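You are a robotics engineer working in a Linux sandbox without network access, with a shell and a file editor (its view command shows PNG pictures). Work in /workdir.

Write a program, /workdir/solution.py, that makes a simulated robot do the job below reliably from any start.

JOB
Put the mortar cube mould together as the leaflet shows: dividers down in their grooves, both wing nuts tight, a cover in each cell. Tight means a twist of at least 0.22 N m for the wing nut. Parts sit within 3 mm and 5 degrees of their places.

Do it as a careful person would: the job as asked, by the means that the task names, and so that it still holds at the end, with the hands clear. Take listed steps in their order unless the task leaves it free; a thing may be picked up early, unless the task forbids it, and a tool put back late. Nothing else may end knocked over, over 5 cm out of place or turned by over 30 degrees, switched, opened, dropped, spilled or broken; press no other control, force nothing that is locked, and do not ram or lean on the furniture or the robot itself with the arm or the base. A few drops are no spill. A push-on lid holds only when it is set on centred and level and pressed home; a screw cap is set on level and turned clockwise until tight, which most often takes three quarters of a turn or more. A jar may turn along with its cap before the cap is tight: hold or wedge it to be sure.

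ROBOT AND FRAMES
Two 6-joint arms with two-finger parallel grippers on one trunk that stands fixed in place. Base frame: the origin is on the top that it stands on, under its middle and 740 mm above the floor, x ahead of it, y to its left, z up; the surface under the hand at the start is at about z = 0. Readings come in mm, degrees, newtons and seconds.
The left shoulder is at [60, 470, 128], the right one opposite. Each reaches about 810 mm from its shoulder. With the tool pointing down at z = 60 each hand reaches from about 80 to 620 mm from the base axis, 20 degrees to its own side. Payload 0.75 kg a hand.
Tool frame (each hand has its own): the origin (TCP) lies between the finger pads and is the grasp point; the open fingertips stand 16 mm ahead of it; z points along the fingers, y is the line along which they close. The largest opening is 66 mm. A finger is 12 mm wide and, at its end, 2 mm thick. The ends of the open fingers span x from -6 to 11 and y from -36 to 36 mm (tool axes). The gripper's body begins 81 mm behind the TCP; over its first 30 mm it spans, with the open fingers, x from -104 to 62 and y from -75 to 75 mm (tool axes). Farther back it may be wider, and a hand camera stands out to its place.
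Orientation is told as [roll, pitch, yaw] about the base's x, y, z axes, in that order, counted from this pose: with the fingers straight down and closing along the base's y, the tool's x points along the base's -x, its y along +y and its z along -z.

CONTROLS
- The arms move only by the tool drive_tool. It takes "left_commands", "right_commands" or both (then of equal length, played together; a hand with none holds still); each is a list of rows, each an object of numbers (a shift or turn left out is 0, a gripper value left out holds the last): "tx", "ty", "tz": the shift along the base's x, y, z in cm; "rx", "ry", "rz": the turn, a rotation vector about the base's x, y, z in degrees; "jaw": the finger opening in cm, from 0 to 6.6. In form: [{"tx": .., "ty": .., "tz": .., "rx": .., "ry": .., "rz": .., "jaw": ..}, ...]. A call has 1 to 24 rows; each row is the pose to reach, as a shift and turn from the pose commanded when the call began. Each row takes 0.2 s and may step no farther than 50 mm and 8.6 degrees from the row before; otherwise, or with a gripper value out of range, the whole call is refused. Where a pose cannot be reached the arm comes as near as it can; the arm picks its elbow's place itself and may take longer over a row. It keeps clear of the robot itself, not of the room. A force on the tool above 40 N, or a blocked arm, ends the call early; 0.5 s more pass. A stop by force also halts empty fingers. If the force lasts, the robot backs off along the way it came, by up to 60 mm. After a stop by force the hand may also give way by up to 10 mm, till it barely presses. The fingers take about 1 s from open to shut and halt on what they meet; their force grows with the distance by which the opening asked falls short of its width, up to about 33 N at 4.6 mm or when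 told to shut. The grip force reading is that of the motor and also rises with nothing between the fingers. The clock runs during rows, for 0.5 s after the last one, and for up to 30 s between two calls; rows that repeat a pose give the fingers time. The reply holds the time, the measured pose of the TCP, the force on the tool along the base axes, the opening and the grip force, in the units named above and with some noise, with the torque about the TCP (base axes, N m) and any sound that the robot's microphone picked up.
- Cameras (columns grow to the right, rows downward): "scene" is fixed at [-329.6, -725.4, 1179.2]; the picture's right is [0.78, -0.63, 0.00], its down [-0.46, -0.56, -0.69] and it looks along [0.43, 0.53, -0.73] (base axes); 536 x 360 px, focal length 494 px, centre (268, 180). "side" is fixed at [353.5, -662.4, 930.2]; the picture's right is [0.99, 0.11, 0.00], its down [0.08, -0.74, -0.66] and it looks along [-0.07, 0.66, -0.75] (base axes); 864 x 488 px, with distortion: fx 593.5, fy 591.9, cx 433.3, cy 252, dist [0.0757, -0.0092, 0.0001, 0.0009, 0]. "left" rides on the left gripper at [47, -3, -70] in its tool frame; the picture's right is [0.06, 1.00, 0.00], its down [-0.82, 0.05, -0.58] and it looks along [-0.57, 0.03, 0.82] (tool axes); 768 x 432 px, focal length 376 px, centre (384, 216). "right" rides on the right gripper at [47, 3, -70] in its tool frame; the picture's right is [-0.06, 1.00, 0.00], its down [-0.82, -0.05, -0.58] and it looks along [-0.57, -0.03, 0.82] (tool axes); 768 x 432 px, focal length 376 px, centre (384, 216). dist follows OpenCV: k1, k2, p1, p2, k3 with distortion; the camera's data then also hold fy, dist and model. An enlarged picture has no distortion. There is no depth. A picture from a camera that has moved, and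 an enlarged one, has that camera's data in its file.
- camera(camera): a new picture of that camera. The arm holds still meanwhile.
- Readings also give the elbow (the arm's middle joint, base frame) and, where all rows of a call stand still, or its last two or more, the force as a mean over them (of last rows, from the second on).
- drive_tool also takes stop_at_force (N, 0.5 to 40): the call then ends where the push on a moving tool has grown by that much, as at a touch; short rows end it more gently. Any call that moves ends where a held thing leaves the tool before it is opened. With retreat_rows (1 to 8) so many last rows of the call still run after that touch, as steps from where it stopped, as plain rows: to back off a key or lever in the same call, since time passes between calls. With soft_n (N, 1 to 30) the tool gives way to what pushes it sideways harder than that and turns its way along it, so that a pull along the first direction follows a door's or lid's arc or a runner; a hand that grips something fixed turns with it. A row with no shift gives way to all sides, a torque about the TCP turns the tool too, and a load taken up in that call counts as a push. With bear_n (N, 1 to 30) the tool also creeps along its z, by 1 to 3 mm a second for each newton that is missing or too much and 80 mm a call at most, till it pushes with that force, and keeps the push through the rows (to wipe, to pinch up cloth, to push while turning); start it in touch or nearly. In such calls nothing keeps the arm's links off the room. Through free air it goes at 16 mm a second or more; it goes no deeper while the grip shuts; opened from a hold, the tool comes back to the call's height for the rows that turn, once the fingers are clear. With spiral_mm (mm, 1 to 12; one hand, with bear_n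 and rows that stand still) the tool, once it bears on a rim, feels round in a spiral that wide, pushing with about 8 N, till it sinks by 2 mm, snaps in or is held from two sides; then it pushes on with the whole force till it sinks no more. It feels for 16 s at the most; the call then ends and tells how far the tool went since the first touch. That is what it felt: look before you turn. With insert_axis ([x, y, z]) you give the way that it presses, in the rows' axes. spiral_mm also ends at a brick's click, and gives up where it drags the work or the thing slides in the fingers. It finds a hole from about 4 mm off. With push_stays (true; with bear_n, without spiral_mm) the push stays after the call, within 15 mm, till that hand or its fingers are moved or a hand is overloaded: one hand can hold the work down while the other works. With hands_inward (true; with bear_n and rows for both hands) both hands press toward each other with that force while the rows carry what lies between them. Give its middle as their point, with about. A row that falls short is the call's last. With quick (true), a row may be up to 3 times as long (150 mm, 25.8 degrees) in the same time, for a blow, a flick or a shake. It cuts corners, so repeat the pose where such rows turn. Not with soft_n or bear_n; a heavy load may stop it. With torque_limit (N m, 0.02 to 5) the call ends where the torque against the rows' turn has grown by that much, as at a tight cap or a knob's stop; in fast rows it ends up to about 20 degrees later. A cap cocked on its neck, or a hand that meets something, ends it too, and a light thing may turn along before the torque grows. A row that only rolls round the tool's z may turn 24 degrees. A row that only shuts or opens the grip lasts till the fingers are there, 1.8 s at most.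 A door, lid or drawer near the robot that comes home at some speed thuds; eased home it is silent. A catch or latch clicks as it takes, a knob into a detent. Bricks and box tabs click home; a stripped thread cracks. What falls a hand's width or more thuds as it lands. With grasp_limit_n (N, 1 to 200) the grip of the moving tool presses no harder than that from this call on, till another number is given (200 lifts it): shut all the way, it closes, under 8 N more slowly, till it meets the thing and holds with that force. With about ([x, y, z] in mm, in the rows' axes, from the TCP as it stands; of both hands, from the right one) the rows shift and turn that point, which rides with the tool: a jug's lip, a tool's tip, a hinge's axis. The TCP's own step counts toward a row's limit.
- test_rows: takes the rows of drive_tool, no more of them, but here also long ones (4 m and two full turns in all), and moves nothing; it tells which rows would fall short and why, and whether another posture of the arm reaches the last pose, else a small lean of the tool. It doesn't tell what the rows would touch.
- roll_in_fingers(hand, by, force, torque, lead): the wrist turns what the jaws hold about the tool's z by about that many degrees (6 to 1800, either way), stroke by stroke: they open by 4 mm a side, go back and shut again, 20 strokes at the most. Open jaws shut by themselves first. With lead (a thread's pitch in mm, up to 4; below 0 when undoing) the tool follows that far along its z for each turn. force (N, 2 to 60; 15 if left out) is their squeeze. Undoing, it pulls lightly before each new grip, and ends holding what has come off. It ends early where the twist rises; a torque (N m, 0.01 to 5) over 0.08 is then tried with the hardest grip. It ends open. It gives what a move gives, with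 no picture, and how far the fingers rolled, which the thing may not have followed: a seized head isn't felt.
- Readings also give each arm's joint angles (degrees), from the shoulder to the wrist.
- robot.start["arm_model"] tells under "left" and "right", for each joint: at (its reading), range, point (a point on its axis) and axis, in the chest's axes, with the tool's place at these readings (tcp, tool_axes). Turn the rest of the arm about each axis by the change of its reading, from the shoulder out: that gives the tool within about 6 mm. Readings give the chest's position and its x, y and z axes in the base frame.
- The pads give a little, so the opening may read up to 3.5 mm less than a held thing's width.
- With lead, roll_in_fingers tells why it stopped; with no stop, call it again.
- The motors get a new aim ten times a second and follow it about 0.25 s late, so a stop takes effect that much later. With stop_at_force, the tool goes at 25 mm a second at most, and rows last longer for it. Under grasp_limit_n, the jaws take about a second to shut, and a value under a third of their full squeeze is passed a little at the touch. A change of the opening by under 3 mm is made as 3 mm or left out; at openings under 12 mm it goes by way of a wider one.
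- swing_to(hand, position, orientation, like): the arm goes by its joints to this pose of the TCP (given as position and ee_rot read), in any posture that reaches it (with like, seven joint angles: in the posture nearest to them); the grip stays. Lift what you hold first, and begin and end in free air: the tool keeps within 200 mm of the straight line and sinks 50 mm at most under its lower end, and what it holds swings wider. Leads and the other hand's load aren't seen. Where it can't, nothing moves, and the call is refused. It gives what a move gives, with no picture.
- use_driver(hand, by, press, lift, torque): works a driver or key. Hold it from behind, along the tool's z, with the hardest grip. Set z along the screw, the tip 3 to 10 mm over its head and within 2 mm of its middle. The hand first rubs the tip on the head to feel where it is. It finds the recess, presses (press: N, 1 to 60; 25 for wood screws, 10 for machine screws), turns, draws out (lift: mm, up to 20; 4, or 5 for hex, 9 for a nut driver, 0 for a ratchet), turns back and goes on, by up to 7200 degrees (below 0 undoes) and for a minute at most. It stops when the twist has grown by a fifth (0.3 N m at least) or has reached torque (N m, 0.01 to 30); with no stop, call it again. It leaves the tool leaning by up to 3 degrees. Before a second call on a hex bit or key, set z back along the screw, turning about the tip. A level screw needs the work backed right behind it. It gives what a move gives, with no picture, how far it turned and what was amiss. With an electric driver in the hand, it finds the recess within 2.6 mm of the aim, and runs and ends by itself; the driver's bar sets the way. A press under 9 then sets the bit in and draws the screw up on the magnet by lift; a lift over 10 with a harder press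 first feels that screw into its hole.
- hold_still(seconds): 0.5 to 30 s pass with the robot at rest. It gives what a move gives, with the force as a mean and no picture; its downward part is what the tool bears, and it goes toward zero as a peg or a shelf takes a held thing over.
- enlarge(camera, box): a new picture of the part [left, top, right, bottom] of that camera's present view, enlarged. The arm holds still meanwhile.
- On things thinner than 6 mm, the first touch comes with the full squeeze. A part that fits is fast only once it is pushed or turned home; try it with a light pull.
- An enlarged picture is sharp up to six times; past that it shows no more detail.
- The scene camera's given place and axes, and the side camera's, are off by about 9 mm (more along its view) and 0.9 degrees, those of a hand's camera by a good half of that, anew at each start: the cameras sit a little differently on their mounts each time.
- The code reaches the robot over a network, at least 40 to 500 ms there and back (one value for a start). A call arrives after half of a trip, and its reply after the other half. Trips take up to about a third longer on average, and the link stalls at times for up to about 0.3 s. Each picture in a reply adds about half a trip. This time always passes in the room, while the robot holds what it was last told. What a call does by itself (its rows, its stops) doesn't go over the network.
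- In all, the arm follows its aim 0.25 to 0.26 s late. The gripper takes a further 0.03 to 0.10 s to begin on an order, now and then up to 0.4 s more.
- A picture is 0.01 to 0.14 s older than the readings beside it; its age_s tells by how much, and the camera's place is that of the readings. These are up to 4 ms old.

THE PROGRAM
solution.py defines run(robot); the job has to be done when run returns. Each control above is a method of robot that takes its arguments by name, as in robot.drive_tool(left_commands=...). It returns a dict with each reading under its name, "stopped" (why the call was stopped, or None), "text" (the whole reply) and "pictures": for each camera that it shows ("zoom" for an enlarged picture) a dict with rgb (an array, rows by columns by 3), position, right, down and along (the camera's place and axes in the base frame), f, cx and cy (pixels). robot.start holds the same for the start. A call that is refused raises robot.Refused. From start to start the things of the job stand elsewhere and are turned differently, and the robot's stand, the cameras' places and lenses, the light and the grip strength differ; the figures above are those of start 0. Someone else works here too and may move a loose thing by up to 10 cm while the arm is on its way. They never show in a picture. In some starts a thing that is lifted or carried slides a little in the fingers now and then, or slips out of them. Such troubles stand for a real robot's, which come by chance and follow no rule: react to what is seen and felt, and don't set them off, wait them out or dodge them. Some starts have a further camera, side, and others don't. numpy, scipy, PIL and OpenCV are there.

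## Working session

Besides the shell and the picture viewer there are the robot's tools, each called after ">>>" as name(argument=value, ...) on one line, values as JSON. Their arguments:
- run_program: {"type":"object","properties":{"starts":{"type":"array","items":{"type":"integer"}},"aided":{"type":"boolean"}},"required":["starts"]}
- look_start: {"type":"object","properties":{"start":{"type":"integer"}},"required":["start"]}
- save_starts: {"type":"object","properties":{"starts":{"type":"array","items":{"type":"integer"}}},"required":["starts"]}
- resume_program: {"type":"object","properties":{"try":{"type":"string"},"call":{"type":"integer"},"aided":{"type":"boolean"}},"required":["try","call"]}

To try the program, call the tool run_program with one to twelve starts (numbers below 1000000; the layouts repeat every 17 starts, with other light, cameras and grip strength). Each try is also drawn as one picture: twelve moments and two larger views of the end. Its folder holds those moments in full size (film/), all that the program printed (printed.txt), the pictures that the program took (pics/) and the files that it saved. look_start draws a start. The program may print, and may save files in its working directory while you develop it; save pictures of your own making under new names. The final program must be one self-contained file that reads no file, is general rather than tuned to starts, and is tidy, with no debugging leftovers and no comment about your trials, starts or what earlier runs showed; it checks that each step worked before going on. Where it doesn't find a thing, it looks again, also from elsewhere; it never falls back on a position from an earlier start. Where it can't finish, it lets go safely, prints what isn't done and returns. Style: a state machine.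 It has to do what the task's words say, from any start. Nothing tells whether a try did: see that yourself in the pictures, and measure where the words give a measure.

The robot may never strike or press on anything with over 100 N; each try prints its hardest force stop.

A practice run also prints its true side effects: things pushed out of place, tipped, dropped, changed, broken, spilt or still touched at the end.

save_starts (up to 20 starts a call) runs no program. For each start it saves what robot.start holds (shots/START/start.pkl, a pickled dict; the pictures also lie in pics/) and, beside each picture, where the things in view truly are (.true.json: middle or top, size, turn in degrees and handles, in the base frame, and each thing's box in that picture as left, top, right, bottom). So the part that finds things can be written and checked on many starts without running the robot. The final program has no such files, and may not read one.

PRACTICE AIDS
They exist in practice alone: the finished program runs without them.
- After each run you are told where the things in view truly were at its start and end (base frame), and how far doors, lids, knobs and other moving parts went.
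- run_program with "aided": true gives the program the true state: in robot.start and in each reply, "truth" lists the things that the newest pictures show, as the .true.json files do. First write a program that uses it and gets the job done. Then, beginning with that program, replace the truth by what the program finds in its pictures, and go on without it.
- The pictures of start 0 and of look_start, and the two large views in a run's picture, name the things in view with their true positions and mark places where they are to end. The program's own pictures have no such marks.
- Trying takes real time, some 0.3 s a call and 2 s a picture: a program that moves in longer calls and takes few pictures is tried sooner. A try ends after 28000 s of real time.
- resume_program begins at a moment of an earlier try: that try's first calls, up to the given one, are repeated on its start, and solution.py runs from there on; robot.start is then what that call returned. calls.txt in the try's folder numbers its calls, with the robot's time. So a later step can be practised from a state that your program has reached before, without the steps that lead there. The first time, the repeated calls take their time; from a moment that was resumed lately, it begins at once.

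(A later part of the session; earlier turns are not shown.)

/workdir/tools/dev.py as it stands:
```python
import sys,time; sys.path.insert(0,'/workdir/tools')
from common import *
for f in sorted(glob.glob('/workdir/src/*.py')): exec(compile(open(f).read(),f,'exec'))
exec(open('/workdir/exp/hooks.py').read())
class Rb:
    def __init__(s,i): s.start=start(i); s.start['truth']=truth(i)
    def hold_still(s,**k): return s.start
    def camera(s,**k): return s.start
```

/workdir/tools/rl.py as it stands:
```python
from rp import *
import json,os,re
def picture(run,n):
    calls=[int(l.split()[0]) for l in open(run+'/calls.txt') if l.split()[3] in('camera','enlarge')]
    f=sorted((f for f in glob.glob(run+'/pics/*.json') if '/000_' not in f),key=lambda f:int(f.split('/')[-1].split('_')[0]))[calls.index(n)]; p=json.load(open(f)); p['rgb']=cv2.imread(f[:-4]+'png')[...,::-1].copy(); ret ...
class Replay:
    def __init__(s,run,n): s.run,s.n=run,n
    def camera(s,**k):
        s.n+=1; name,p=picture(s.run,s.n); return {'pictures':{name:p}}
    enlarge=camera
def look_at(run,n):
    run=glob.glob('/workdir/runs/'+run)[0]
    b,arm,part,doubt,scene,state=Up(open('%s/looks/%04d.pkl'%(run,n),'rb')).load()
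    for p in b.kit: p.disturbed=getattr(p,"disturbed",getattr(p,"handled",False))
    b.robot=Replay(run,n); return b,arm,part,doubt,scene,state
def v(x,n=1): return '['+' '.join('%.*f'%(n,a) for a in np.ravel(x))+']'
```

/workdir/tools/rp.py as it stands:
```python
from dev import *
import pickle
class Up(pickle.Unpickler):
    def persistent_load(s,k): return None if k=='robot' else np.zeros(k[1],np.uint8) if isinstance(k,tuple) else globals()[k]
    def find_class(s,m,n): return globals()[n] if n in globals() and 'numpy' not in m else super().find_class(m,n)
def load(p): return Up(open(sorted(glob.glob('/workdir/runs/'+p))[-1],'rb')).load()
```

```bash
cd /workdir; cat tools/lg.sh; ls runs/074_start303 | head -50; grep -n -i -E "trouble|stopped|tighten|aside|room|locate" runs/074_start303/log.txt | head -60; cat runs/074_start303/printed.txt | tail -20
```

```text
#!/bin/bash
# lg.sh run pattern lines: the log from the first match on, without small talk
awk -v p="$2" '$0~p{f=1} f' /workdir/runs/$1*/log.txt | grep -v "takes\|  slide\|route from\|RECOVER\|  roll\|   from " | sed 's/  */ /g; s/hand \[[^]]*\] //' | cut -c1-${4:-140} | head -$3
001_far.jpg
002_calibrate.jpg
003_calibrate.jpg
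004_calibrate.jpg
005_calibrate.jpg
006_calibrate.jpg
007_calibrate.jpg
008_calibrate.jpg
009_calibrate.jpg
010_calibrate.jpg
011_calibrate.jpg
012_reach.jpg
013_carry.jpg
014_carry.jpg
015_carry.jpg
016_carry.jpg
017_insert.jpg
018_insert.jpg
019_insert.jpg
020_insert.jpg
021_insert.jpg
022_insert.jpg
023_insert.jpg
024_insert.jpg
025_check.jpg
026_check.jpg
027_reach.jpg
028_carry.jpg
029_carry.jpg
030_carry.jpg
031_carry.jpg
032_insert.jpg
033_insert.jpg
034_insert.jpg
035_insert.jpg
036_insert.jpg
037_insert.jpg
038_insert.jpg
039_insert.jpg
040_check.jpg
041_check.jpg
042_reach.jpg
043_reach.jpg
044_carry.jpg
045_carry.jpg
046_carry.jpg
047_carry.jpg
048_insert.jpg
049_insert.jpg
050_insert.jpg
316: 451  787.0 LOCATE
431: 598 1052.6 TIGHTEN
434: 610 1091.6 TIGHTEN
437: 619 1116.9 TIGHTEN
440: 630 1146.4 TIGHTEN
443: 640 1175.1 TIGHTEN
446: 649 1202.6 TIGHTEN
449: 659 1231.3 TIGHTEN
452: 670 1262.4 TIGHTEN
455: 679 1290.9 TIGHTEN
458: 689 1319.7 TIGHTEN
461: 768 1428.1 TIGHTEN
464: 853 1553.2 TIGHTEN
467: 863 1581.5 TIGHTEN
470: 873 1607.8 TIGHTEN
473: 884 1636.3 TIGHTEN
476: 893 1661.5 TIGHTEN
479: 903 1689.0 TIGHTEN
482: 914 1717.3 TIGHTEN
485: 925 1746.4 TIGHTEN
488: 935 1774.2 TIGHTEN
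491: 946 1802.9 TIGHTEN
494: 957 1832.4 TIGHTEN
497: 967 1859.3 TIGHTEN
499: 977 1885.0 STOP drive_tool stopped in row 9 (left hand): the torque grew by the amount asked; the commanded pose is now the measured one
502: 987 1899.0 TIGHTEN
504:1063 2007.1 STOP drive_tool stopped in row 1 (left hand): the held thing left the tool; the commanded pose is now the measured one
505:1063 2007.1 ** tighten: the left hand was stopped: stopped in row 1 (left hand): the held thing left the tool; the commanded pose is now the measured one
507:1066 2013.2 LOCATE
509:1069 2020.6 TIGHTEN
512:1134 2121.8 STOP drive_tool stopped in row 3 (left hand): the held thing left the tool; the commanded pose is now the measured one
513:1134 2121.8 ** tighten: the left hand was stopped: stopped in row 3 (left hand): the held thing left the tool; the commanded pose is now the measured one
515:1137 2127.7 LOCATE
517:1140 2137.8 ** the mould has been pushed aside
518:1140 2137.8 TIGHTEN
519:1140 2137.8 ** tighten: no room to turn a wing nut
521:1142 2144.3 LOCATE
523:1143 2144.3 TIGHTEN
524:1143 2144.3 ** tighten: no room to turn a wing nut
526:1145 2151.1 LOCATE
528:1146 2151.1 TIGHTEN
529:1146 2151.1 ** tighten: no room to turn a wing nut
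531:1148 2157.9 LOCATE
534:1149 2157.9 TIGHTEN
535:1149 2157.9 ** tighten: no room to turn a wing nut
537:1151 2164.6 LOCATE
539:1152 2164.6 TIGHTEN
540:1152 2164.6 ** tighten: no room to turn a wing nut
542:1154 2171.5 LOCATE
544:1155 2171.5 TIGHTEN
545:1155 2171.5 ** tighten: no room to turn a wing nut
547:1157 2178.0 LOCATE
549:1158 2178.0 TIGHTEN
550:1158 2178.0 ** tighten: no room to turn a wing nut
552:1160 2184.4 LOCATE
554:1161 2184.4 TIGHTEN
555:1161 2184.4 ** tighten: no room to turn a wing nut
557:1163 2191.1 LOCATE
559:1164 2191.1 TIGHTEN
560:1164 2191.1 ** tighten: no room to turn a wing nut
778 reach: the spacer has moved
PUSH 38
2007 tighten: the left hand was stopped: stopped in row 1 (left h
2121 tighten: the left hand was stopped: stopped in row 3 (left h
2137 the mould has been pushed aside
2137 tighten: no room to turn a wing nut
2242 Not done: cover, cover, cover, tightening the wing nuts
```

```bash
cd /workdir; sed -n 425,520p runs/074_start303/log.txt | cut -c1-220; ls runs/074_start303 | grep -v jpg; cat tools/t52.py; cat exp/dbg.py
```

```text
 593 1045.1   lower True [-0.1 -0.4 -0.4 -0.1 -0.0 -0.3] F [2.7 2.5 7.0]
 593 1045.1 RELEASE
 596 1052.6 CHECK
 598 1052.6   look#201 x1 r hand [-0.3 0.3 -0.5 0.2 0.1 -0.0] sup [0.91 2750.99] 0.9s | wing nut [-0.1 -0.4 -0.4 -0.2 -0.0 -0.2] sup [0.95 478.67 0.95] gap 57.9 
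 598 1052.6   takes True [-0.1 -0.4 -0.4 -0.2 -0.  -0.2]
 598 1052.6 ** a wing nut is in place
 598 1052.6 TIGHTEN
 603 1073.8   look#202 x1 l hand [-0.4 -0.5 -0.3 -0.0 0.2 -0.1] sup [0.83 1408.72] 0.4s | wing nut [-0.0 -0.2 -0.1 0.0 0.0 -0.3] sup [0.90 197.88 0.88] gap 28.8 
 608 1088.1   roll l tilt 32 -88->131 of 132 twist 0.05 turned 0 False
 610 1091.6 TIGHTEN
 614 1102.7   look#203 x1 l hand [0.0 0.3 0.3 -0.1 -0.0 -0.0] sup [0.82 1310.94] 0.4s | wing nut [-0.0 0.2 -0.0 0.0 0.0 -5.0] sup [0.89 205.11 0.86] gap 28.8 
 617 1113.4   roll l tilt 32 -85->135 of 136 twist 0.14 turned 179 False
 619 1116.9 TIGHTEN
 623 1127.8   look#204 x1 l hand [-0.2 -0.3 -0.0 0.0 0.1 -0.0] sup [0.86 1341.59] 0.4s | wing nut [-0.1 -0.1 0.1 0.0 0.0 -5.5] sup [0.96 163.97 0.96] gap 28.8 
 628 1142.8   roll l tilt 32 -78->141 of 142 twist 0.05 turned 358 False
 630 1146.4 TIGHTEN
 634 1158.7   look#205 x1 l hand [0.0 0.2 -0.3 0.0 0.1 -0.1] sup [0.86 1452.94] 0.4s | wing nut [0.2 0.1 -0.0 0.0 0.0 -5.6] sup [0.96 165.56 0.95] gap 28.8 
 638 1171.5   roll l tilt 32 -72->147 of 148 twist 0.12 turned 538 False
 640 1175.1 TIGHTEN
 644 1187.3   look#206 x1 l hand [-0.1 -0.5 -0.1 -0.0 -0.0 0.0] sup [0.89 1585.07] 0.5s | wing nut [-0.0 0.0 -0.2 0.0 0.0 -6.3] sup [0.94 180.55 0.92] gap 28.8 
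 647 1199.0   roll l tilt 32 -66->153 of 154 twist 0.12 turned 717 False
 649 1202.6 TIGHTEN
 653 1214.8   look#207 x1 l hand [-0.1 0.3 0.3 0.1 -0.0 -0.0] sup [0.90 1782.56] 0.5s | wing nut [0.1 0.0 -0.0 0.0 0.0 -3.7] sup [0.97 204.20 0.97] gap 28.8 
 657 1227.6   roll l tilt 32 -62->157 of 158 twist 0.10 turned 896 False
 659 1231.3 TIGHTEN
 663 1243.6   look#208 x1 l hand [0.0 -0.2 0.1 -0.1 -0.0 -0.0] sup [0.85 2002.97] 0.5s | wing nut [-0.1 0.0 -0.2 0.0 0.0 -11.4] sup [0.95 205.12 0.94] gap 28.8 
 668 1258.7   roll l tilt 32 -50->161 of 162 twist 0.17 turned 1075 False
 670 1262.4 TIGHTEN
 674 1274.8   look#209 x1 l hand [0.2 0.2 -0.3 -0.0 -0.0 -0.0] sup [0.91 1850.58] 0.5s | wing nut [0.1 -0.1 -0.3 0.0 0.0 -18.0] sup [0.95 219.64 0.94] gap 28.8 
 677 1287.5   roll l tilt 32 -40->161 of 162 twist 0.13 turned 1246 False
 679 1290.9 TIGHTEN
 683 1303.2   look#210 x1 l hand [-0.0 -0.2 0.3 -0.1 -0.0 0.0] sup [0.90 1772.64] 0.5s | wing nut [-0.1 0.0 -0.2 0.0 0.0 -20.1] sup [0.95 211.08 0.94] gap 28.8 
 685 1310.0 PUSH 38.33643641729298
 689 1319.7 TIGHTEN
 691 1322.5   look#211 x1 l hand [-0.1 -0.3 -0.2 -0.1 0.0 -0.1] sup [0.92 1239.02] 0.5s | wing nut [-0.1 0.1 -0.1 0.0 0.0 -0.4] sup [0.97 204.11 0.97] gap 28.8 
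 766 1424.5   roll l tilt 32 -38->161 of 162 twist 0.13 turned 1406 False
 768 1428.1 TIGHTEN
 772 1440.5   look#212 x1 l hand [-0.2 0.3 0.1 0.1 0.1 0.1] sup [0.90 1745.19] 0.4s | wing nut [0.1 -0.2 -0.5 0.0 0.0 -14.1] sup [0.95 216.15 0.94] gap 28.8 
 851 1549.8   roll l tilt 32 -46->159 of 162 twist 0.12 turned 1566 False
 853 1553.2 TIGHTEN
 856 1562.9   look#213 x1 l hand [0.4 0.2 0.1 0.0 -0.3 -0.1] sup [0.92 787.02] 0.4s | wing nut [-0.1 0.2 0.1 0.0 0.0 -0.2] sup [0.93 222.49 0.92] gap 28.8 
 861 1577.4   roll l tilt 7 -10->161 of 162 twist 0.05 turned 0 False
 863 1581.5 TIGHTEN
 867 1592.5   look#214 x1 l hand [0.3 -0.1 -0.5 -0.0 -0.0 0.0] sup [0.93 1095.94] 0.4s | wing nut [0.1 -0.1 0.4 0.0 0.0 -9.7] sup [0.91 224.56 0.90] gap 28.8 
 871 1604.5   roll l tilt 7 -48->162 of 162 twist 0.10 turned 131 False
 873 1607.8 TIGHTEN
 877 1619.3   look#215 x1 l hand [0.1 0.2 0.1 -0.0 -0.0 0.1] sup [0.92 1241.49] 0.4s | wing nut [-0.2 0.1 0.3 0.0 0.0 -6.1] sup [0.90 226.58 0.89] gap 28.8 
 882 1632.8   roll l tilt 7 -54->162 of 162 twist 0.06 turned 301 False
 884 1636.3 TIGHTEN
 888 1647.6   look#216 x1 l hand [0.1 -0.1 0.2 -0.1 -0.0 -0.0] sup [0.93 1107.10] 0.3s | wing nut [0.2 -0.1 0.3 0.0 0.0 -9.3] sup [0.92 191.42 0.91] gap 28.8 
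 891 1657.9   roll l tilt 7 -48->161 of 162 twist 0.11 turned 477 False
 893 1661.5 TIGHTEN
 897 1672.7   look#217 x1 l hand [-0.1 -0.0 -0.1 0.0 -0.1 0.0] sup [0.93 1176.22] 0.3s | wing nut [-0.1 0.0 -0.0 0.0 0.0 -7.5] sup [0.91 223.17 0.90] gap 28.8 
 901 1685.2   roll l tilt 7 -52->162 of 162 twist 0.03 turned 646 False
 903 1689.0 TIGHTEN
 907 1700.1   look#218 x1 l hand [0.1 0.1 -0.2 0.1 0.0 -0.0] sup [0.93 1172.06] 0.3s | wing nut [0.2 -0.1 0.1 0.0 0.0 0.4] sup [0.91 230.68 0.89] gap 28.8 
 912 1713.7   roll l tilt 7 -58->162 of 162 twist 0.04 turned 820 False
 914 1717.3 TIGHTEN
 918 1728.3   look#219 x1 l hand [-0.0 0.1 0.2 -0.0 0.1 -0.0] sup [0.94 1068.81] 0.4s | wing nut [-0.2 0.1 0.2 0.0 0.0 -12.2] sup [0.93 217.06 0.91] gap 28.8 
 923 1742.9   roll l tilt 7 -46->162 of 162 twist 0.11 turned 999 False
 925 1746.4 TIGHTEN
 929 1757.7   look#220 x1 l hand [-0.1 -0.4 -0.7 -0.0 -0.1 0.1] sup [0.93 1135.76] 0.3s | wing nut [0.2 -0.0 -0.1 0.0 0.0 -12.0] sup [0.93 193.90 0.91] gap 28.8 
 933 1770.7   roll l tilt 7 -46->161 of 162 twist 0.08 turned 1167 False
 935 1774.2 TIGHTEN
 939 1785.7   look#221 x1 l hand [0.0 0.4 0.8 -0.0 -0.0 -0.1] sup [0.92 1256.27] 0.3s | wing nut [-0.3 0.1 0.1 0.0 0.0 -5.8] sup [0.91 224.08 0.90] gap 28.8 
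 944 1799.3   roll l tilt 7 -54->161 of 162 twist 0.10 turned 1334 False
 946 1802.9 TIGHTEN
 950 1813.9   look#222 x1 l hand [0.1 -0.2 0.2 -0.0 0.1 0.0] sup [0.94 1101.67] 0.3s | wing nut [0.2 -0.0 0.1 0.0 0.0 -8.3] sup [0.91 221.97 0.90] gap 28.8 
 955 1828.3   roll l tilt 7 -50->162 of 162 twist 0.07 turned 1510 False
 957 1832.4 TIGHTEN
 961 1843.3   look#223 x1 l hand [0.1 0.1 -0.1 0.1 0.0 0.0] sup [0.92 1194.01] 0.4s | wing nut [-0.3 0.2 -0.1 0.0 0.0 -6.2] sup [0.89 227.70 0.88] gap 28.8 
 965 1855.0   roll l tilt 7 -52->162 of 162 twist 0.05 turned 1681 False
 967 1859.3 TIGHTEN
 971 1870.5   look#224 x1 l hand [-0.1 -0.2 -0.2 -0.1 0.0 0.0] sup [0.92 1147.79] 0.4s | wing nut [0.3 -0.0 -0.1 0.0 0.0 -5.3] sup [0.90 220.49 0.88] gap 28.8 
 977 1885.0 STOP drive_tool stopped in row 9 (left hand): the torque grew by the amount asked; the commanded pose is now the measured one
 985 1895.5   roll l tilt 7 -54->48 of 162 twist 0.53 turned 1855 True
 987 1899.0 ** a wing nut is tight after 5.3 turns
 987 1899.0 TIGHTEN
 989 1904.7   look#225 x1 l hand [-0.4 0.2 0.1 -0.1 0.2 0.0] sup [0.89 1811.15] 0.5s | wing nut [-0.0 -0.0 -0.4 0.0 0.0 -7.5] sup [0.96 206.19 0.95] gap 28.8 
1063 2007.1 STOP drive_tool stopped in row 1 (left hand): the held thing left the tool; the commanded pose is now the measured one
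1063 2007.1 ** tighten: the left hand was stopped: stopped in row 1 (left hand): the held thing left the tool; the commanded pose is now the measured one
1063 2007.1 RECOVER
1066 2013.2 LOCATE
1069 2020.6   follow False [-0.0 0.0 0.0 0.0 0.0 0.0]
1069 2020.6 TIGHTEN
1071 2029.4   look#226 x3 l hand [-0.0 -0.8 -0.1 -0.2 0.0 -0.3] sup [0.86 1410.91] 1.2s | wing nut [0.2 0.0 0.5 0.0 0.0 -69.6] sup [0.71 162.14 0.66] gap 28.6 
1133 2119.8   roll l tilt 32 14->141 of 162 twist 0.05 turned 1731 False
1134 2121.8 STOP drive_tool stopped in row 3 (left hand): the held thing left the tool; the commanded pose is now the measured one
1134 2121.8 ** tighten: the left hand was stopped: stopped in row 3 (left hand): the held thing left the tool; the commanded pose is now the measured one
1134 2121.8 RECOVER
1137 2127.7 LOCATE
1140 2137.8   follow True [0.5 1.7 0.0 0.0 0.0 0.7]
1140 2137.8 ** the mould has been pushed aside
1140 2137.8 TIGHTEN
1140 2137.8 ** tighten: no room to turn a wing nut
1140 2137.8 RECOVER
calls.txt
film
film.png
job_0029_choose.pkl
job_0055_choose.pkl
job_0076_choose.pkl
job_0087_carry.pkl
job_0094_insert.pkl
job_0117_choose.pkl
job_0130_carry.pkl
job_0137_insert.pkl
job_0160_choose.pkl
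job_0172_carry.pkl
job_0178_insert.pkl
job_0210_choose.pkl
job_0222_carry.pkl
job_0228_insert.pkl
job_0284_choose.pkl
job_0296_carry.pkl
job_0303_insert.pkl
job_0343_choose.pkl
job_0356_carry.pkl
job_0363_insert.pkl
job_0400_choose.pkl
job_0414_carry.pkl
job_0422_insert.pkl
job_0441_choose.pkl
job_0451_choose.pkl
job_0453_choose.pkl
job_0466_carry.pkl
job_0472_insert.pkl
job_0498_choose.pkl
job_0510_carry.pkl
job_0516_insert.pkl
job_0533_choose.pkl
job_0544_carry.pkl
job_0550_insert.pkl
job_0564_choose.pkl
job_0577_carry.pkl
job_0584_insert.pkl
job_0640_choose.pkl
job_0768_choose.pkl
job_0884_choose.pkl
job_1140_choose.pkl
job_1148_choose.pkl
job_1152_choose.pkl
job_1160_choose.pkl
job_1164_choose.pkl
job_1172_choose.pkl
job_1176_choose.pkl
job_1184_choose.pkl
log.txt
looks
pics
printed.txt
solution.py
from rl import *
for run in ('066_start235','061_start201'):
    fs=sorted(glob.glob('/workdir/runs/%s/job_*choose.pkl'%run)); job=Up(open(fs[-1],'rb')).load()
    for p in job.bench.kit: p.disturbed=False
    job.bench.kit=[p for p in job.bench.kit if p.shape is not COVER]
    w=[w for w in job.wrenches.values() if angle(w.axis,-Z)>20][0]; self=w; w.turned=0; w.place(0); print(run,'now',angle(w.axis,-Z),np.degrees(np.arctan2(w.axis[1],w.axis[0])),w.low,w.high,v(w.nut.T[:3,3]))
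    terrain, rolls = self.bench.terrain(but=self.nut), np.arange(-162.0, 163, 6); arm=w.arm
    for tilt in (21,24,27,30,33):
        row=[]
        for d in range(-200,-110,10):
            axis=np.array([np.sin(np.radians(tilt))*np.cos(np.radians(d)),np.sin(np.radians(tilt))*np.sin(np.radians(d)),-np.cos(np.radians(tilt))])
            hands = np.array([self.hands(arm, axis, rolls, lift) for lift in (SPACER_TOP - THREAD_TOP, self.LIFT)])
            q=arm.joints(hands) * (1 - self.ROLL); strain = arm.strain(q).max()
            fingers, palm = terrain.hand_room(hands, self.GAP)
            runs, count = ndimage.label(((fingers > 1) & (palm > 10)).all(0))
            span = max((rolls[runs == k + 1] for k in range(count)), key=len, default=[0])
            row.append('%d:%.1f/%d'%(d,arm.room(q).min(),np.ptp(span)))
        print(tilt,' '.join(row))
import sys, traceback, os
LOGF=open('log.txt','w',buffering=1); NOW=dict(t=0,n=0,truth=None,fit=None,state='x')
def log(*a): print('%4d %6.1f'%(NOW['n'],NOW['t']),*a,file=LOGF)
_print=print
def print(*a,**k):
    if 'file' in k: return _print(*a,**k)
    log('**',*a)
    e=sys.exc_info()[1]
    if e is not None and not isinstance(e,Trouble): log(traceback.format_exc()); _print('EXC',repr(e)[:80])
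    NOW['said']=NOW.get('said',0)+(not str(a[0]).startswith('a '))
    if not str(a[0]).startswith('a ') and 'dropped' not in a[0] and (NOW['said']<6 or str(a[0])[:3] in('The','Not')): _print('%d'%NOW['t'],str(a[0])[:60])
def v(x,n=1): return '['+' '.join('%.*f'%(n,a) for a in np.ravel(x))+']'
class Spy:
    def __init__(s,r): s.r=r; s.Refused=r.Refused; s.start=r.start
    def __getattr__(s,name):
        def f(**k):
            NOW['n']+=1
            r=getattr(s.r,name)(**k); NOW['t']=r.get('time_s',NOW['t'])
            if r.get('truth'): NOW['truth']=r['truth']
            if r['stopped']: log('STOP',name,r['stopped'])
            if name=='test_rows' and 'short' in r['text']: log('   test',r['text'][:200])
            extra=[l for l in r['text'].split('\n') if not re.match(r'(left_|right_|chest|time_s|left joints|right joints)',l)]
            extra=[l for l in extra if not l.startswith('stop')]
            if name in('drive_tool','hold_still') and extra: log('   text',extra)
            return r
        return f
_fit=Fit.__init__
def fit_init(self,*a,**k):
    _fit(self,*a,**k); NOW['fit']=self; NOW['fits']=NOW.get('fits',0)+1
Fit.__init__=fit_init
def true_of(part):
    c=carry(part.T,part.shape.middle); L=[t for t in NOW['truth'] or () if KIND.get(t['name']) is part.shape]
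    if not L: return ''
    t=min(L,key=lambda t:norm(c-t['centre'])); return 'truth %s yaw %s tilt %s (me %s %.0f)'%(t['centre'],t.get('yaw'),t.get('tilt'),v(c,0),yaw_of(part.T))
_look=Bench.look
def look(self,arm,part=None,doubt=None,scene=False):
    h=arm.T; was=part.pose.T if part else None; NOW['fits']=0; lost={p:p.lost for p in self.kit}; t0=time.process_time()
    os.makedirs('looks',exist_ok=True); NOW['small']=True; dump((self,arm,part,doubt,scene,NOW['state']),None,'looks/%04d.pkl'%NOW['n']); NOW['small']=False; n0=NOW['n']
    view=_look(self,arm,part,doubt,scene); f=NOW['fit']; fits=NOW['fits']; pickle.dump(NOW['truth'],open('looks/%04d.tru'%n0,'wb'))
    views=[view]+[x for x in {id(e.view):e.view for e in f.edges}.values() if x is not view]; f=Fit(views,[],1); NOW['fits']=fits
    snap(NOW['state'],f,views)
    s='  look#%d x%d %s hand %s sup %s %.1fs'%(COUNT[0],NOW['fits'],arm.name[0],v(step_between(h,arm.T)),v(f.support(),2),time.process_time()-t0)
    if part: s+=' | %s %s sup %s gap %.1f %s'%(part.shape.name,v(step_between(was,part.pose.T)),v([*f.support([part]),f.weakest([part])],2),arm.gap,true_of(part))
    log(s)
    for p in self.kit:
        if p.lost!=lost[p]: log('   LOST' if p.lost else '   BACK',p.shape.name,v(p.T[:3,3],0),v(f.support(self.group(p)),2))
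    return view
Bench.look=look
_disc=Bench.discover
def discover(self,view,far=False,**k):
    m=self.missing(); t0=time.process_time(); _disc(self,view,far,**k)
    if m:
        log('  discover %.1fs'%(time.process_time()-t0),[(p.shape.name,v(p.T[:3,3],0)) for p in m if not p.lost],'missing',[p.shape.name for p in self.missing()],v(self.leaflet.T[:2,3],0) if far and self.leaflet else '')
        if far: view.bodies=[p for p in self.kit if not p.lost]; snap('far',Fit([view],[],1),[view])
Bench.discover=discover
_al=Bench.align_scene
def align(self,views,free):
    T=self.overhead.T; _al(self,views,free); log('  scene',v(step_between(T,self.overhead.T),2),v(NOW['fit'].support(),2))
Bench.align_scene=align
_plan=Job.plan
def plan(self,*a):
    t0=time.process_time(); _plan(self,*a); m=self.move
    log('  plan %s %s at %s -> %s %s tilt %.0f/%.0f q3 %.0f/%.0f cost %.1f early %d %.1fs'%(m.part.shape.name,m.arm.name,v(m.part.T[:3,3],0),'seat' if m.seat.on else 'SPOT',v(m.place[:3,3],0),angle(m.taking()[:3,2],-Z),angle(m.setting(0)[:3,2],-Z),m.arm.joints(m.taking())[2],m.arm.joints(m.setting(0))[2],m.cost,m.early,time.process_time()-t0))
Job.plan=plan
_lower=Job.lower
def lower(self,aside):
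    log('  entry',v(step_between(self.move.place,self.move.part.T))); r=_lower(self,aside); log('  lower',r,v(step_between(self.move.place,self.move.part.T)),'F',v(self.move.arm.force)); return r
Job.lower=lower
_slide=Arm.slide
def slide(self,T,*a,**k):
    q0,g=self.q,self.joints(T); _slide(self,T,*a,**k)
    if NOW['state']=='insert': log('     slide',v(-self.miss(T)[0]),'dq',v(g-q0,2),'err',v(self.q-g,2),'F',v(self.force,0),'' if k.get('free',True) else 'push')
Arm.slide=slide
_takes=Seat.takes
def takes(self,part):
    T=part.T; r=_takes(self,part); log('  takes',r,min((step_between(P,T) for P in self.places()),key=lambda o:abs(o[5])).round(1)); return r
Seat.takes=takes
_roll=Wrench.roll
def roll(self,end):
    q=self.arm.q[5]; r=_roll(self,end); log('  roll %s tilt %.0f %.0f->%.0f of %.0f twist %.2f turned %.0f'%(self.arm.name[0],angle(self.axis,-Z),q,self.arm.q[5],end,self.arm.twist,self.turned),r); return r
Wrench.roll=roll
GLOBALS={id(x):k for k,x in list(globals().items()) if isinstance(x,Shape) or k=='UPRIGHT'}
class Pk(pickle.Pickler):
    def persistent_id(s,o):
        if isinstance(o,Spy): return 'robot'
        if NOW.get('small') and isinstance(o,np.ndarray) and o.size>100000: return ('img',o.shape)
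        return GLOBALS.get(id(o))
class Up(pickle.Unpickler):
    def persistent_load(s,k): return NOW['robot'] if k=='robot' else globals()[k]
    def find_class(s,m,n): return globals()[n] if n in globals() and 'numpy' not in m else super().find_class(m,n)
import types
def dump(job,name,path=None):
    mod=sys.modules.setdefault(Job.__module__,types.ModuleType(Job.__module__))
    for k,x in list(globals().items()):
        if isinstance(x,type) and x.__module__==Job.__module__ and getattr(mod,k,None) is not x: setattr(mod,k,x)
    Pk(open(path or 'job_%04d_%s.pkl'%(NOW['n'],name),'wb')).dump(job)
def wrap_state(name):
    old=getattr(Job,name)
    def f(self):
        NOW['state']=name
        if name in('choose','carry','insert') and not(name=='choose' and self.open_seats and self.open_seats[0].shape is COVER and not self.tight and NOW['n']%4):
            try: dump(self,name)
            except Exception as e: log('dump failed',repr(e))
        if name!='choose': log(name.upper())
        if UNTIL and UNTIL(self): return State.DONE
        return old(self)
    setattr(Job,name,f)
UNTIL=RESUME=None
for s_ in State:
    if s_ is not State.DONE: wrap_state(s_.name.lower())
_follow=Arm.follow
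def follow(self,path,*a,**k):
    q=self.q
    try: _follow(self,path,*a,**k)
    except Trouble:
        log('   from',v(q),'to',v(path[-1]),'rows',len(path),'row4',v(path[min(3,len(path)-1)]),'now',v(self.q),'F',v(self.force)); raise
Arm.follow=follow
def run(robot):
    NOW['robot']=robot=Spy(robot)
    try:
        if not RESUME: return Job(robot).run()
        job=Up(open(RESUME,'rb')).load(); name=RESUME[:-4].split('_')[-1]; NOW['n']=int(RESUME.split('_')[-2])
        job.survey=lambda: (job.__dict__.pop('survey'),State[name.upper()])[1]
        job.run()
    except Exception: log(traceback.format_exc()); raise
_route=Bench.route
def route(self,arm,goal,jaw=None):
    q=arm.q
    try: _route(self,arm,goal,jaw)
    finally:
        if np.abs(arm.q-goal).max()>2.5: log('   route from',v(q),'goal',v(goal),'now',v(arm.q),'F',v(arm.force))
Bench.route=route
_rum=Bench.rummage
def rummage(self,view,part,place,*a):
    t0=time.process_time(); _rum(self,view,part,place,*a); log('  rummage',part.shape.name,v(place,0),'none' if part.lost else '%s up %s yaw %.0f free %s'%(v(part.middle,0),v(part.T[2,:3],2),yaw_of(part.T),part.pose.sigma.all()),'%.0fs'%(time.process_time()-t0),true_of(part))
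Bench.rummage=rummage
_fp=Bench.follow_plate
def follow_plate(self):
    T=self.plate.T; r=_fp(self); log('  follow',r,v(step_between(T,self.plate.T))); return r
Bench.follow_plate=follow_plate
```

```bash
cd /workdir; cat src/d_arm.py
```

```text
# ---------------------------------------------------------------- the arms

UPPER_ARM, FOREARM, HAND = np.array([59.57, 0, 300.04]), 300.0, 199.75
FULL_OPENING = 66.0


class Trouble(Exception):
    """A step did not work out."""


def links(q):
    """From the shoulder: the tool's frame, and a point on each joint's axis with that axis."""
    q = np.moveaxis(q, -1, 0)
    upper = spin(Z, q[0]) @ spin(Y, q[1])
    lower = upper @ spin(Y, q[2])
    rolled = lower @ spin(Z, q[3])
    R = rolled @ spin(Y, q[4]) @ spin(Z, q[5])
    elbow = upper @ UPPER_ARM
    wrist = elbow + FOREARM * lower[..., 2]
    axes = [Z + 0 * elbow, upper[..., 1], upper[..., 1], lower[..., 2], rolled[..., 1], R[..., 2]]
    return (frame(wrist + HAND * R[..., 2], R),
            np.stack([0 * elbow, 0 * elbow, elbow, wrist, wrist, wrist], -2), np.stack(axes, -2))


def joints_of(T):
    """The joint angles, elbow up, that bring the tool nearest to T, from the shoulder."""
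    x, y, z = np.moveaxis(T[..., :3, 3] - HAND * T[..., :3, 2], -1, 0)
    upper = norm(UPPER_ARM)
    cos = np.clip((x * x + y * y + z * z - upper ** 2 - FOREARM ** 2) / (2 * upper * FOREARM), -1, 1)
    bend, crank = np.arccos(cos), np.arctan2(UPPER_ARM[0], UPPER_ARM[2])
    lean = np.arctan2(np.hypot(x, y), z) - np.arctan2(FOREARM * np.sin(bend), upper + FOREARM * cos)
    waist, shoulder, elbow = np.degrees([np.arctan2(y, x), lean - crank, bend + crank])
    M = spin(Y, -shoulder - elbow) @ spin(Z, -waist) @ T[..., :3, :3]
    wrist = np.degrees([np.arctan2(M[..., 1, 2], M[..., 0, 2]), np.arccos(np.clip(M[..., 2, 2], -1, 1)),
                        np.arctan2(M[..., 2, 1], -M[..., 2, 0])])
    return np.stack([waist, shoulder, elbow, *wrist], -1)


def torques(q, load=0.0):
    """What the arm's weight and a load at the tool put on each joint, in N m."""
    T, points, axes = links(q)
    elbow, wrist = points[..., 2, :], points[..., 3, :]
    total = np.zeros(np.shape(q))
    for weight, middle, count in ((7.8, 0.65 * elbow, 2), (7.4, 0.45 * elbow + 0.55 * wrist, 3),
                                  (7.8, T[..., :3, :] @ [-12, 0, -115, 1], 6), (load, T[..., :3, 3], 6)):
        lever = middle[..., None, :] - points
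        total[..., :count] += weight * (lever[..., 0] * axes[..., 1] - lever[..., 1] * axes[..., 0])[..., :count] / 1000
    return total


class Calibration:
    """Where a hand truly is for given joint readings, learnt from its camera's pictures.

    Its numbers: the joints' offsets, their give under weight, the shoulder's pose, the tool's pose.
    """

    SIGMA = np.r_[[3] * 6, 0, [0.2] * 5, 16, 16, 7, [0.4] * 3, [1.5] * 3, [0.4] * 3]
    FLOOR = np.diag(np.repeat([0.4, 0.1], 3) ** 2)

    def __init__(self, shoulder):
        self.shoulder, self.sightings = shoulder, []
        self.errors, self.spread = np.zeros(24), np.eye(24)

    @property
    def ready(self):
        return len(self.sightings) >= 4

    @property
    def shift(self):
        """How far the robot stands from where the frame of the pictures has it."""
        return (self.errors * self.SIGMA)[12:15] * [1, 1, 0]

    def _parts(self, q, load):
        offsets, give, base, tool = np.split(self.errors * self.SIGMA, 4)
        return offsets + give * torques(q, load), nudge(frame(self.shoulder), base), nudge(np.eye(4), tool)

    def pose(self, q, load=0.0):
        bend, base, tool = self._parts(q, load)
        return base @ links(q + bend)[0] @ tool

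    def joints(self, T, load=0.0):
        _, base, tool = self._parts(np.zeros(6), 0)
        q = joints_of(inv(base) @ T @ inv(tool))
        return q - self._parts(q - self.errors[:6] * self.SIGMA[:6], load)[0]

    def slopes(self, q):
        T, points, axes = links(q + self._parts(q, 0)[0])
        p, R = T[:3, 3], T[:3, :3]

        def turning(points, axes):
            return np.c_[np.radians(np.cross(axes, p - points)) @ R, axes @ R].T

        joints = turning(points, axes)
        shifts = np.r_[R.T, np.zeros((3, 3))]
        return np.c_[joints, joints * torques(q), shifts, turning(0, np.eye(3)), np.eye(6)] * self.SIGMA

    def doubt(self, q):
        J = self.slopes(q)
        return np.sqrt(np.diag(J @ self.spread @ J.T + self.FLOOR))

    def learn(self, q, hand):
        self.sightings.append((q, hand.T, np.linalg.inv(hand.spread + self.FLOOR)))
        for _ in range(3 if len(self.sightings) < 8 else 1):
            H, pull = np.eye(24), -self.errors
            for q, T, weight in self.sightings:
                J, miss = self.slopes(q), step_between(self.pose(q), T)
                if len(self.sightings) > 5:
                    weight = weight / (1 + miss @ weight @ miss / 30)
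                H, pull = H + J.T @ weight @ J, pull + J.T @ weight @ miss
            self.spread = np.linalg.inv(H)
            self.errors = self.errors + self.spread @ pull


class Arm:
    """One arm. Its joints stick till their aim is a band ahead, so every move aims that much beyond."""

    LOW, HIGH = np.array([-75.5, -30, 34, -160, 15, -168]), np.array([63, 67, 160, 160, 122, 168])
    STIFFNESS = np.array([4.0, 2.1, 3.0, 0.7, 1.4, 0.4])
    JOINT_STEP = np.array([4.0, 4.0, 4.5, 7.0, 6.0, 7.5])

    def __init__(self, robot, name):
        self.robot, self.name, self.side = robot, name, 1 if name == "left" else -1
        self.shoulder = np.array([60.0, 470.0 * self.side, 128.0])
        self.calibration = Calibration(self.shoulder)
        self.low, self.high = self.LOW.copy(), self.HIGH.copy()
        self.low[0], self.high[0] = sorted([self.side * self.LOW[0], self.side * self.HIGH[0]])
        self.parked = np.array([-5.0, -10, 90, 0, 100, 0] if name == "left" else [-45.0, 20, 75, 0, 85, 0])
        self.offset, self.hand = np.eye(4), Pose(np.eye(4), (1, 1))
        self.held, self.jaw = None, FULL_OPENING
        self.wait()
        self.aim = self.q - self.sag(self.q)
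        camera = camera_frame(robot.camera(camera=name)["pictures"][name])
        self.mount = Pose(inv(shifted(links(self.q)[0], self.shoulder)) @ camera, (3.5, 3.5, 5, 0.35, 0.35, 0.35))

    def find_camera(self):
        """Learn how the hand's camera sits from the fingers in its pictures."""
        views = []
        for jaw in (36, 10, FULL_OPENING):
            self.grip(jaw)
            views.append(View(self.robot.camera(camera=self.name)["pictures"][self.name], self.mount))
            views[-1].bodies = gripper(np.eye(4), self.gap)[:2]
        if Fit(views, [self.mount]).support()[0] < 0.6:
            self.mount.T = self.mount.prior
            raise Trouble("the %s camera does not show the fingers" % self.name)

    def read(self, reply):
        R = Rotation.from_euler("xyz", reply[self.name + "_ee_rot"], degrees=True).as_matrix() @ DOWN
        self.q = joints_of(frame(reply[self.name + "_position"] - self.shoulder, R))
        self.gap, self.stopped = reply[self.name + "_finger_gap"], reply["stopped"]
        self.force, self.torque = np.array(reply[self.name + "_force"]), np.array(reply[self.name + "_torque"])
        self.hand.T = self.T

    @property
    def load(self):
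        return self.held.shape.weight if self.held else 0.0

    @property
    def twist(self):
        """The torque against a roll that turns clockwise as the hand sees it, in N m."""
        return -self.torque @ self.T[:3, 2]

    def pose_at(self, q):
        T = self.calibration.pose(q, self.load)
        return frame(T[..., :3, 3] + self.offset[:3, 3], self.offset[:3, :3] @ T[..., :3, :3])

    @property
    def T(self):
        return self.pose_at(self.q)

    def limbs(self):
        ends = links(self.q)[1][1:4] + self.shoulder
        across = spin(Z, self.q[0]) @ Y
        return [Body(LIMB, frame(a, np.c_[np.cross(across, unit(b - a)), across, unit(b - a)]))
                for a, b in zip(ends, ends[1:])]

    def seen_at(self, T):
        """Take T as the hand's true pose, here and nearby."""
        model = self.calibration.pose(self.q, self.load)
        self.offset, self.hand.T = frame(T[:3, 3] - model[:3, 3], T[:3, :3] @ model[:3, :3].T), T

    def joints(self, T):
        plain = frame(T[..., :3, 3] - self.offset[:3, 3], self.offset[:3, :3].T @ T[..., :3, :3])
        return self.calibration.joints(plain, self.load)

    def farthest_back(self, q):
        """The least shoulder angle at which the upper arm stays off a wall beside the robot."""
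        return -np.degrees(np.arcsin(0.25 / np.sin(np.radians(-self.side * q[..., 0])).clip(0.25, 1)))

    def room(self, q):
        """How many degrees the joint nearest to its limit has left."""
        return np.minimum(np.minimum(q - self.low, self.high - q).min(-1), q[..., 1] - self.farthest_back(q))

    def strain(self, q, load=0.0):
        """How awkward a posture is. Stretched or folded far, the arm reads its joints' friction as a large force."""
        room, elbow = self.room(q), q[..., 2]
        cost = (25 / (elbow - 22 - load / 2).clip(1)) ** 4 + (34 / (172 - elbow).clip(1)) ** 4
        cost += 3 / (room.clip(0) + 3) + (8 / q[..., 4].clip(1)) ** 2
        return np.where(room < 0, np.inf, cost)

    def band(self, q):
        return np.array([0.12, 0.35 + 0.1 * abs(torques(q, self.load)[1]), 0.42, 0.18, 0.23, 0.17])

    def sag(self, q):
        weight = torques(q)
        return (torques(q, self.load) - weight) / self.STIFFNESS + weight * [0, 0.2, 0.1, 0, 0, 0]

    def rows(self, aims, **more):
        """The rows of one call that lead through these joint aims."""
        start, turned, rows = links(self.aim)[0], np.zeros(3), []
        for T in links(np.array(aims))[0]:
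            short = turn_of(T[:3, :3] @ start[:3, :3].T)
            turned = min(short, short - 360 * unit(short), key=lambda vector: norm(vector - turned))
            values = np.r_[(T[:3, 3] - start[:3, 3]) / 10, turned]
            rows.append(dict(zip(("tx", "ty", "tz", "rx", "ry", "rz"), map(float, values)), **more))
        return {self.name + "_commands": rows}

    def send(self, aims, jaw=None, expect_stop=False, **options):
        """Play joint aims, one for each row or more where a step is too long. False after an expected stop."""
        steps, last = [], self.aim
        for aim in aims:
            step = step_between(links(last)[0], links(aim)[0])
            count = int(max(norm(step[:3]) / 47, norm(step[3:]) / 8.2)) + 1
            steps += list(np.linspace(last, aim, count + 1)[1:])
            last = aim
        self.jaw = self.jaw if jaw is None else jaw
        for first in range(0, len(steps), 24):
            call = steps[first:first + 24]
            self.read(self.robot.drive_tool(**self.rows(call, jaw=self.jaw / 10), **options))
            self.aim = self.q - self.sag(self.q) if self.stopped else call[-1]
            if self.stopped and not expect_stop:
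                raise Trouble("the %s hand was stopped: %s" % (self.name, self.stopped))
            if self.stopped:
                return False
        return True

    def reaches(self, hands):
        """Whether the robot itself finds these poses, in turn, in reach and clear of its body."""
        goals = self.joints(np.array(hands))
        above = goals[0] + [0, -15, 0, 0, 15, 0]
        lead = np.linspace(self.aim, above.clip(self.low, self.high), 15)[1:]
        verdict = self.robot.test_rows(**self.rows([*lead, *goals])).get(self.name + " hand would fall short", "")
        return all(int(row) <= len(lead) for row in re.findall(r"\d+", verdict.split("(")[0]))

    def follow(self, path, jaw=None, relax=True, free=True, **options):
        """Move through joint angles, one set for each row.

        With relax the joints end unstrained. A free move is one that touches nothing:
        what it falls short by is then put down to the model and not to a push.
        """
        path = np.array([self.q, *path])
        moving = np.ptp(path, axis=0) > 0.04
        ways = np.sign(np.diff(path, axis=0)) * moving
        ways = np.vstack([ways[:1], ways])
        aims = [q - self.sag(q) + way * self.band(q) for q, way in zip(path, ways)]
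        aims += [aims[-1], path[-1] - self.sag(path[-1])] if relax else []
        before = self.q
        if self.send(aims, jaw, **options) and free:
            band, neutral = self.band(self.q), self.q - self.sag(self.q)
            slid = (ways[-1] * (self.q - before) > 0.3) | (np.ptp(path, axis=0) > 3)
            self.aim = neutral + np.where(slid, 0 if relax else ways[-1] * band,
                                          np.clip(self.aim - neutral, -band, band))

    def duration(self, path):
        """The rows that each leg of a path needs. Near full stretch a brisk move reads as a large force."""
        steps = np.abs(np.diff(path, axis=0)) / self.JOINT_STEP
        steps[:, 1:3] /= ((np.minimum(path[1:], path[:-1])[:, 2:3] - 38) / 45).clip(0.2, 1)
        return steps.max(1)

    @staticmethod
    def eased(count):
        """Shares of a way for about so many rows at full speed, with a gentle start and end."""
        steps = np.ones(int(np.ceil(count)))
        steps = np.r_[0.5, steps, 0.55, 0.2] if count > 1.5 else steps if count > 0 else np.ones(1)
        return np.cumsum(steps) / steps.sum()

    def line(self, T, speed=100.0):
        """Joint angles along the straight way to T, at a speed in mm a second."""
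        start = self.T
        step = step_between(start, T)
        count = max(norm(step[:3]) / (0.2 * speed), self.duration(np.array([self.q, self.joints(T)]))[0])
        return [self.joints(nudge(start, share * step)) for share in self.eased(count)]

    def slide(self, T, speed=100.0, **how):
        self.follow(self.line(T, speed), **how)

    def miss(self, T):
        """How far the hand is from T: the shift along the base's axes and the turn in degrees."""
        now = self.T
        return T[:3, 3] - now[:3, 3], norm(turn_of(T[:3, :3] @ now[:3, :3].T))

    def settle(self, T, within=1.0, tries=4):
        for _ in range(tries):
            shift, twist = self.miss(T)
            if norm(shift) < within and twist < 0.4 + 0.3 * within:
                break
            self.slide(T, 40)

    def relax(self):
        """Stop pushing."""
        self.send([self.q - self.sag(self.q)])

    def grip(self, jaw):
        """Open or shut the fingers where the hand is."""
        self.send([self.aim], jaw)

    def grips(self, width):
        """Whether the shut fingers have something of about this width between them."""
        return max(width - 5, 1.5) < self.gap < width + 4

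    def wait(self, seconds=0.5):
        self.read(self.robot.hold_still(seconds=seconds))


def finger_skin(gap):
    return np.vstack([shape.skin + Y * side * gap / 2 for side, shape in FINGERS.items()])


def gripper(hand, gap):
    return [Body(shape, hand, frame(Y * side * gap / 2)) for side, shape in FINGERS.items()] + [Body(PALM, hand)]
```

```bash
cd /workdir; sed -n 985,1140p runs/074_start303/calls.txt | cut -c1-200 | head -30; cat exp/rollprobe.py; cat exp/r.py; cat tools/rl.py; cat tools/t50.py
```

```text
985 1895.5 s hold_still
986 1897.1 s drive_tool
987 1899.0 s drive_tool
988 1904.7 s drive_tool
989 1905.2 s camera
990 1907.8 s drive_tool
991 1909.6 s drive_tool
992 1912.2 s drive_tool
993 1913.6 s drive_tool
994 1914.9 s drive_tool
995 1916.3 s hold_still
996 1917.5 s drive_tool
997 1919.0 s hold_still
998 1920.1 s drive_tool
999 1921.6 s hold_still
1000 1922.9 s drive_tool
1001 1924.1 s drive_tool
1002 1925.6 s hold_still
1003 1926.8 s drive_tool
1004 1928.3 s hold_still
1005 1929.5 s drive_tool
1006 1931.0 s hold_still
1007 1932.3 s drive_tool
1008 1933.5 s drive_tool
1009 1935.0 s hold_still
1010 1936.2 s drive_tool
1011 1937.7 s hold_still
1012 1938.8 s drive_tool
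1013 1940.2 s hold_still
1014 1941.3 s drive_tool
import cv2, numpy as np
from scipy.spatial.transform import Rotation
SHIFT=(0,0,-2.5); GAIN=0.7
def run(robot):
    r=robot.start; z=Rotation.from_euler('xyz',r['left_ee_rot'],degrees=True).apply([0,0,-1])
    p0=np.array(r['left_position'])+SHIFT; total=np.zeros(3)
    def show(r): print((r['left_position']-p0).round(1),r['left_joint angles'][-1],np.round(r['left_force']),'%.2f'%(-np.dot(r['left_torque'],z)),total.round(),r['stopped'] or '')
    def go(d,a): robot.drive_tool(left_commands=[dict(zip(('tx','ty','tz','rx','ry','rz'),map(float,np.r_[d/10,z*a])))]); return robot.hold_still(seconds=.5)
    for k in range(6):
        if np.linalg.norm(p0-r['left_position'])>.7: r=go(p0-r['left_position'],0)
    show(r)
    for k in range(34):
        d=GAIN*(p0-r["left_position"]); total+=d; r=go(d,7 if k<3 else 3)
        if k%2==0: show(r)
        if r['stopped'] or -np.dot(r['left_torque'],z)>.6 or np.linalg.norm(r['left_force'])>28: break
    show(r)
RESUME='/workdir/runs/063_start219/job_0375_choose.pkl'
UNTIL=lambda job: job.open_seats and job.open_seats[0].shape is COLLAR
from rp import *
import json,os,re
def picture(run,n):
    calls=[int(l.split()[0]) for l in open(run+'/calls.txt') if l.split()[3] in('camera','enlarge')]
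    f=sorted((f for f in glob.glob(run+'/pics/*.json') if '/000_' not in f),key=lambda f:int(f.split('/')[-1].split('_')[0]))[calls.index(n)]; p=json.load(open(f)); p['rgb']=cv2.imread(f[:-4]+'png')[...,::-1].copy(); return f.split('_')[-1][:-5],p
class Replay:
    def __init__(s,run,n): s.run,s.n=run,n
    def camera(s,**k):
        s.n+=1; name,p=picture(s.run,s.n); return {'pictures':{name:p}}
    enlarge=camera
def look_at(run,n):
    run=glob.glob('/workdir/runs/'+run)[0]
    b,arm,part,doubt,scene,state=Up(open('%s/looks/%04d.pkl'%(run,n),'rb')).load()
    for p in b.kit: p.disturbed=getattr(p,"disturbed",getattr(p,"handled",False))
    b.robot=Replay(run,n); return b,arm,part,doubt,scene,state
def v(x,n=1): return '['+' '.join('%.*f'%(n,a) for a in np.ravel(x))+']'
from dev import *
import pickle
m=pickle.load(open(sorted(glob.glob('/workdir/shots/*/start.pkl'))[0],'rb'))['arm_model']['left']; print([j['range'] for j in (m['joints'] if 'joints' in m else m.values()) if isinstance(j,dict) and 'range' in j] if isinstance(m,dict) else m)
W=np.array([(8.85, 3), (15.1, 5.75), (21.85, 14.5), (21.8, 24), (14.1, 24), (7.5, 12.35)]); E=ConvexHull(W).equations
P={s:(p:=FINGERS[s].solids[0].skin(0.8))[p[:,2]>-22] for s in (-1,1)}
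def ev(t,g,s,h):
    a=np.array([np.sin(np.radians(t)),0,-np.cos(np.radians(t))]); R0=np.c_[np.cross(Y,a),Y,a]; eng=[];col=[]
    for rho in range(0,360,20):
        R=R0@spin(Z,rho)
        for side in (-1,1):
            p=(P[side]+Y*side*g/2)@R.T+np.array([s,0,h])-8*a; r,z=np.hypot(p[:,0],p[:,1]),p[:,2]
            eng.append(-(np.c_[r,z]@E[:,:2].T+E[:,2]).max(1).min())
            col.append(max(np.minimum(9.05-r,12.35-z).max(),np.minimum(11-r,-z).max()))
    return min(eng),max(col)
for t in (0,14,21,27,32,37):
    h=17+15*(1-np.cos(np.radians(t))); print(t,'now h %.1f'%h,np.round(ev(t,29,0,h),1))
    res=[]
    for g in (23,25,27,29):
        for s in (0,-1.5,-3,-4.5):
            for h in (14,15.5,17,18.5):
                e,c=ev(t,g,s,h); res.append((round(e-max(c+1,0)*.7,1),g,s,h,round(e,1),round(c,1)))
    print('   ',[tuple(map(float,r)) for r in sorted(res)[::-1][:4]])
```

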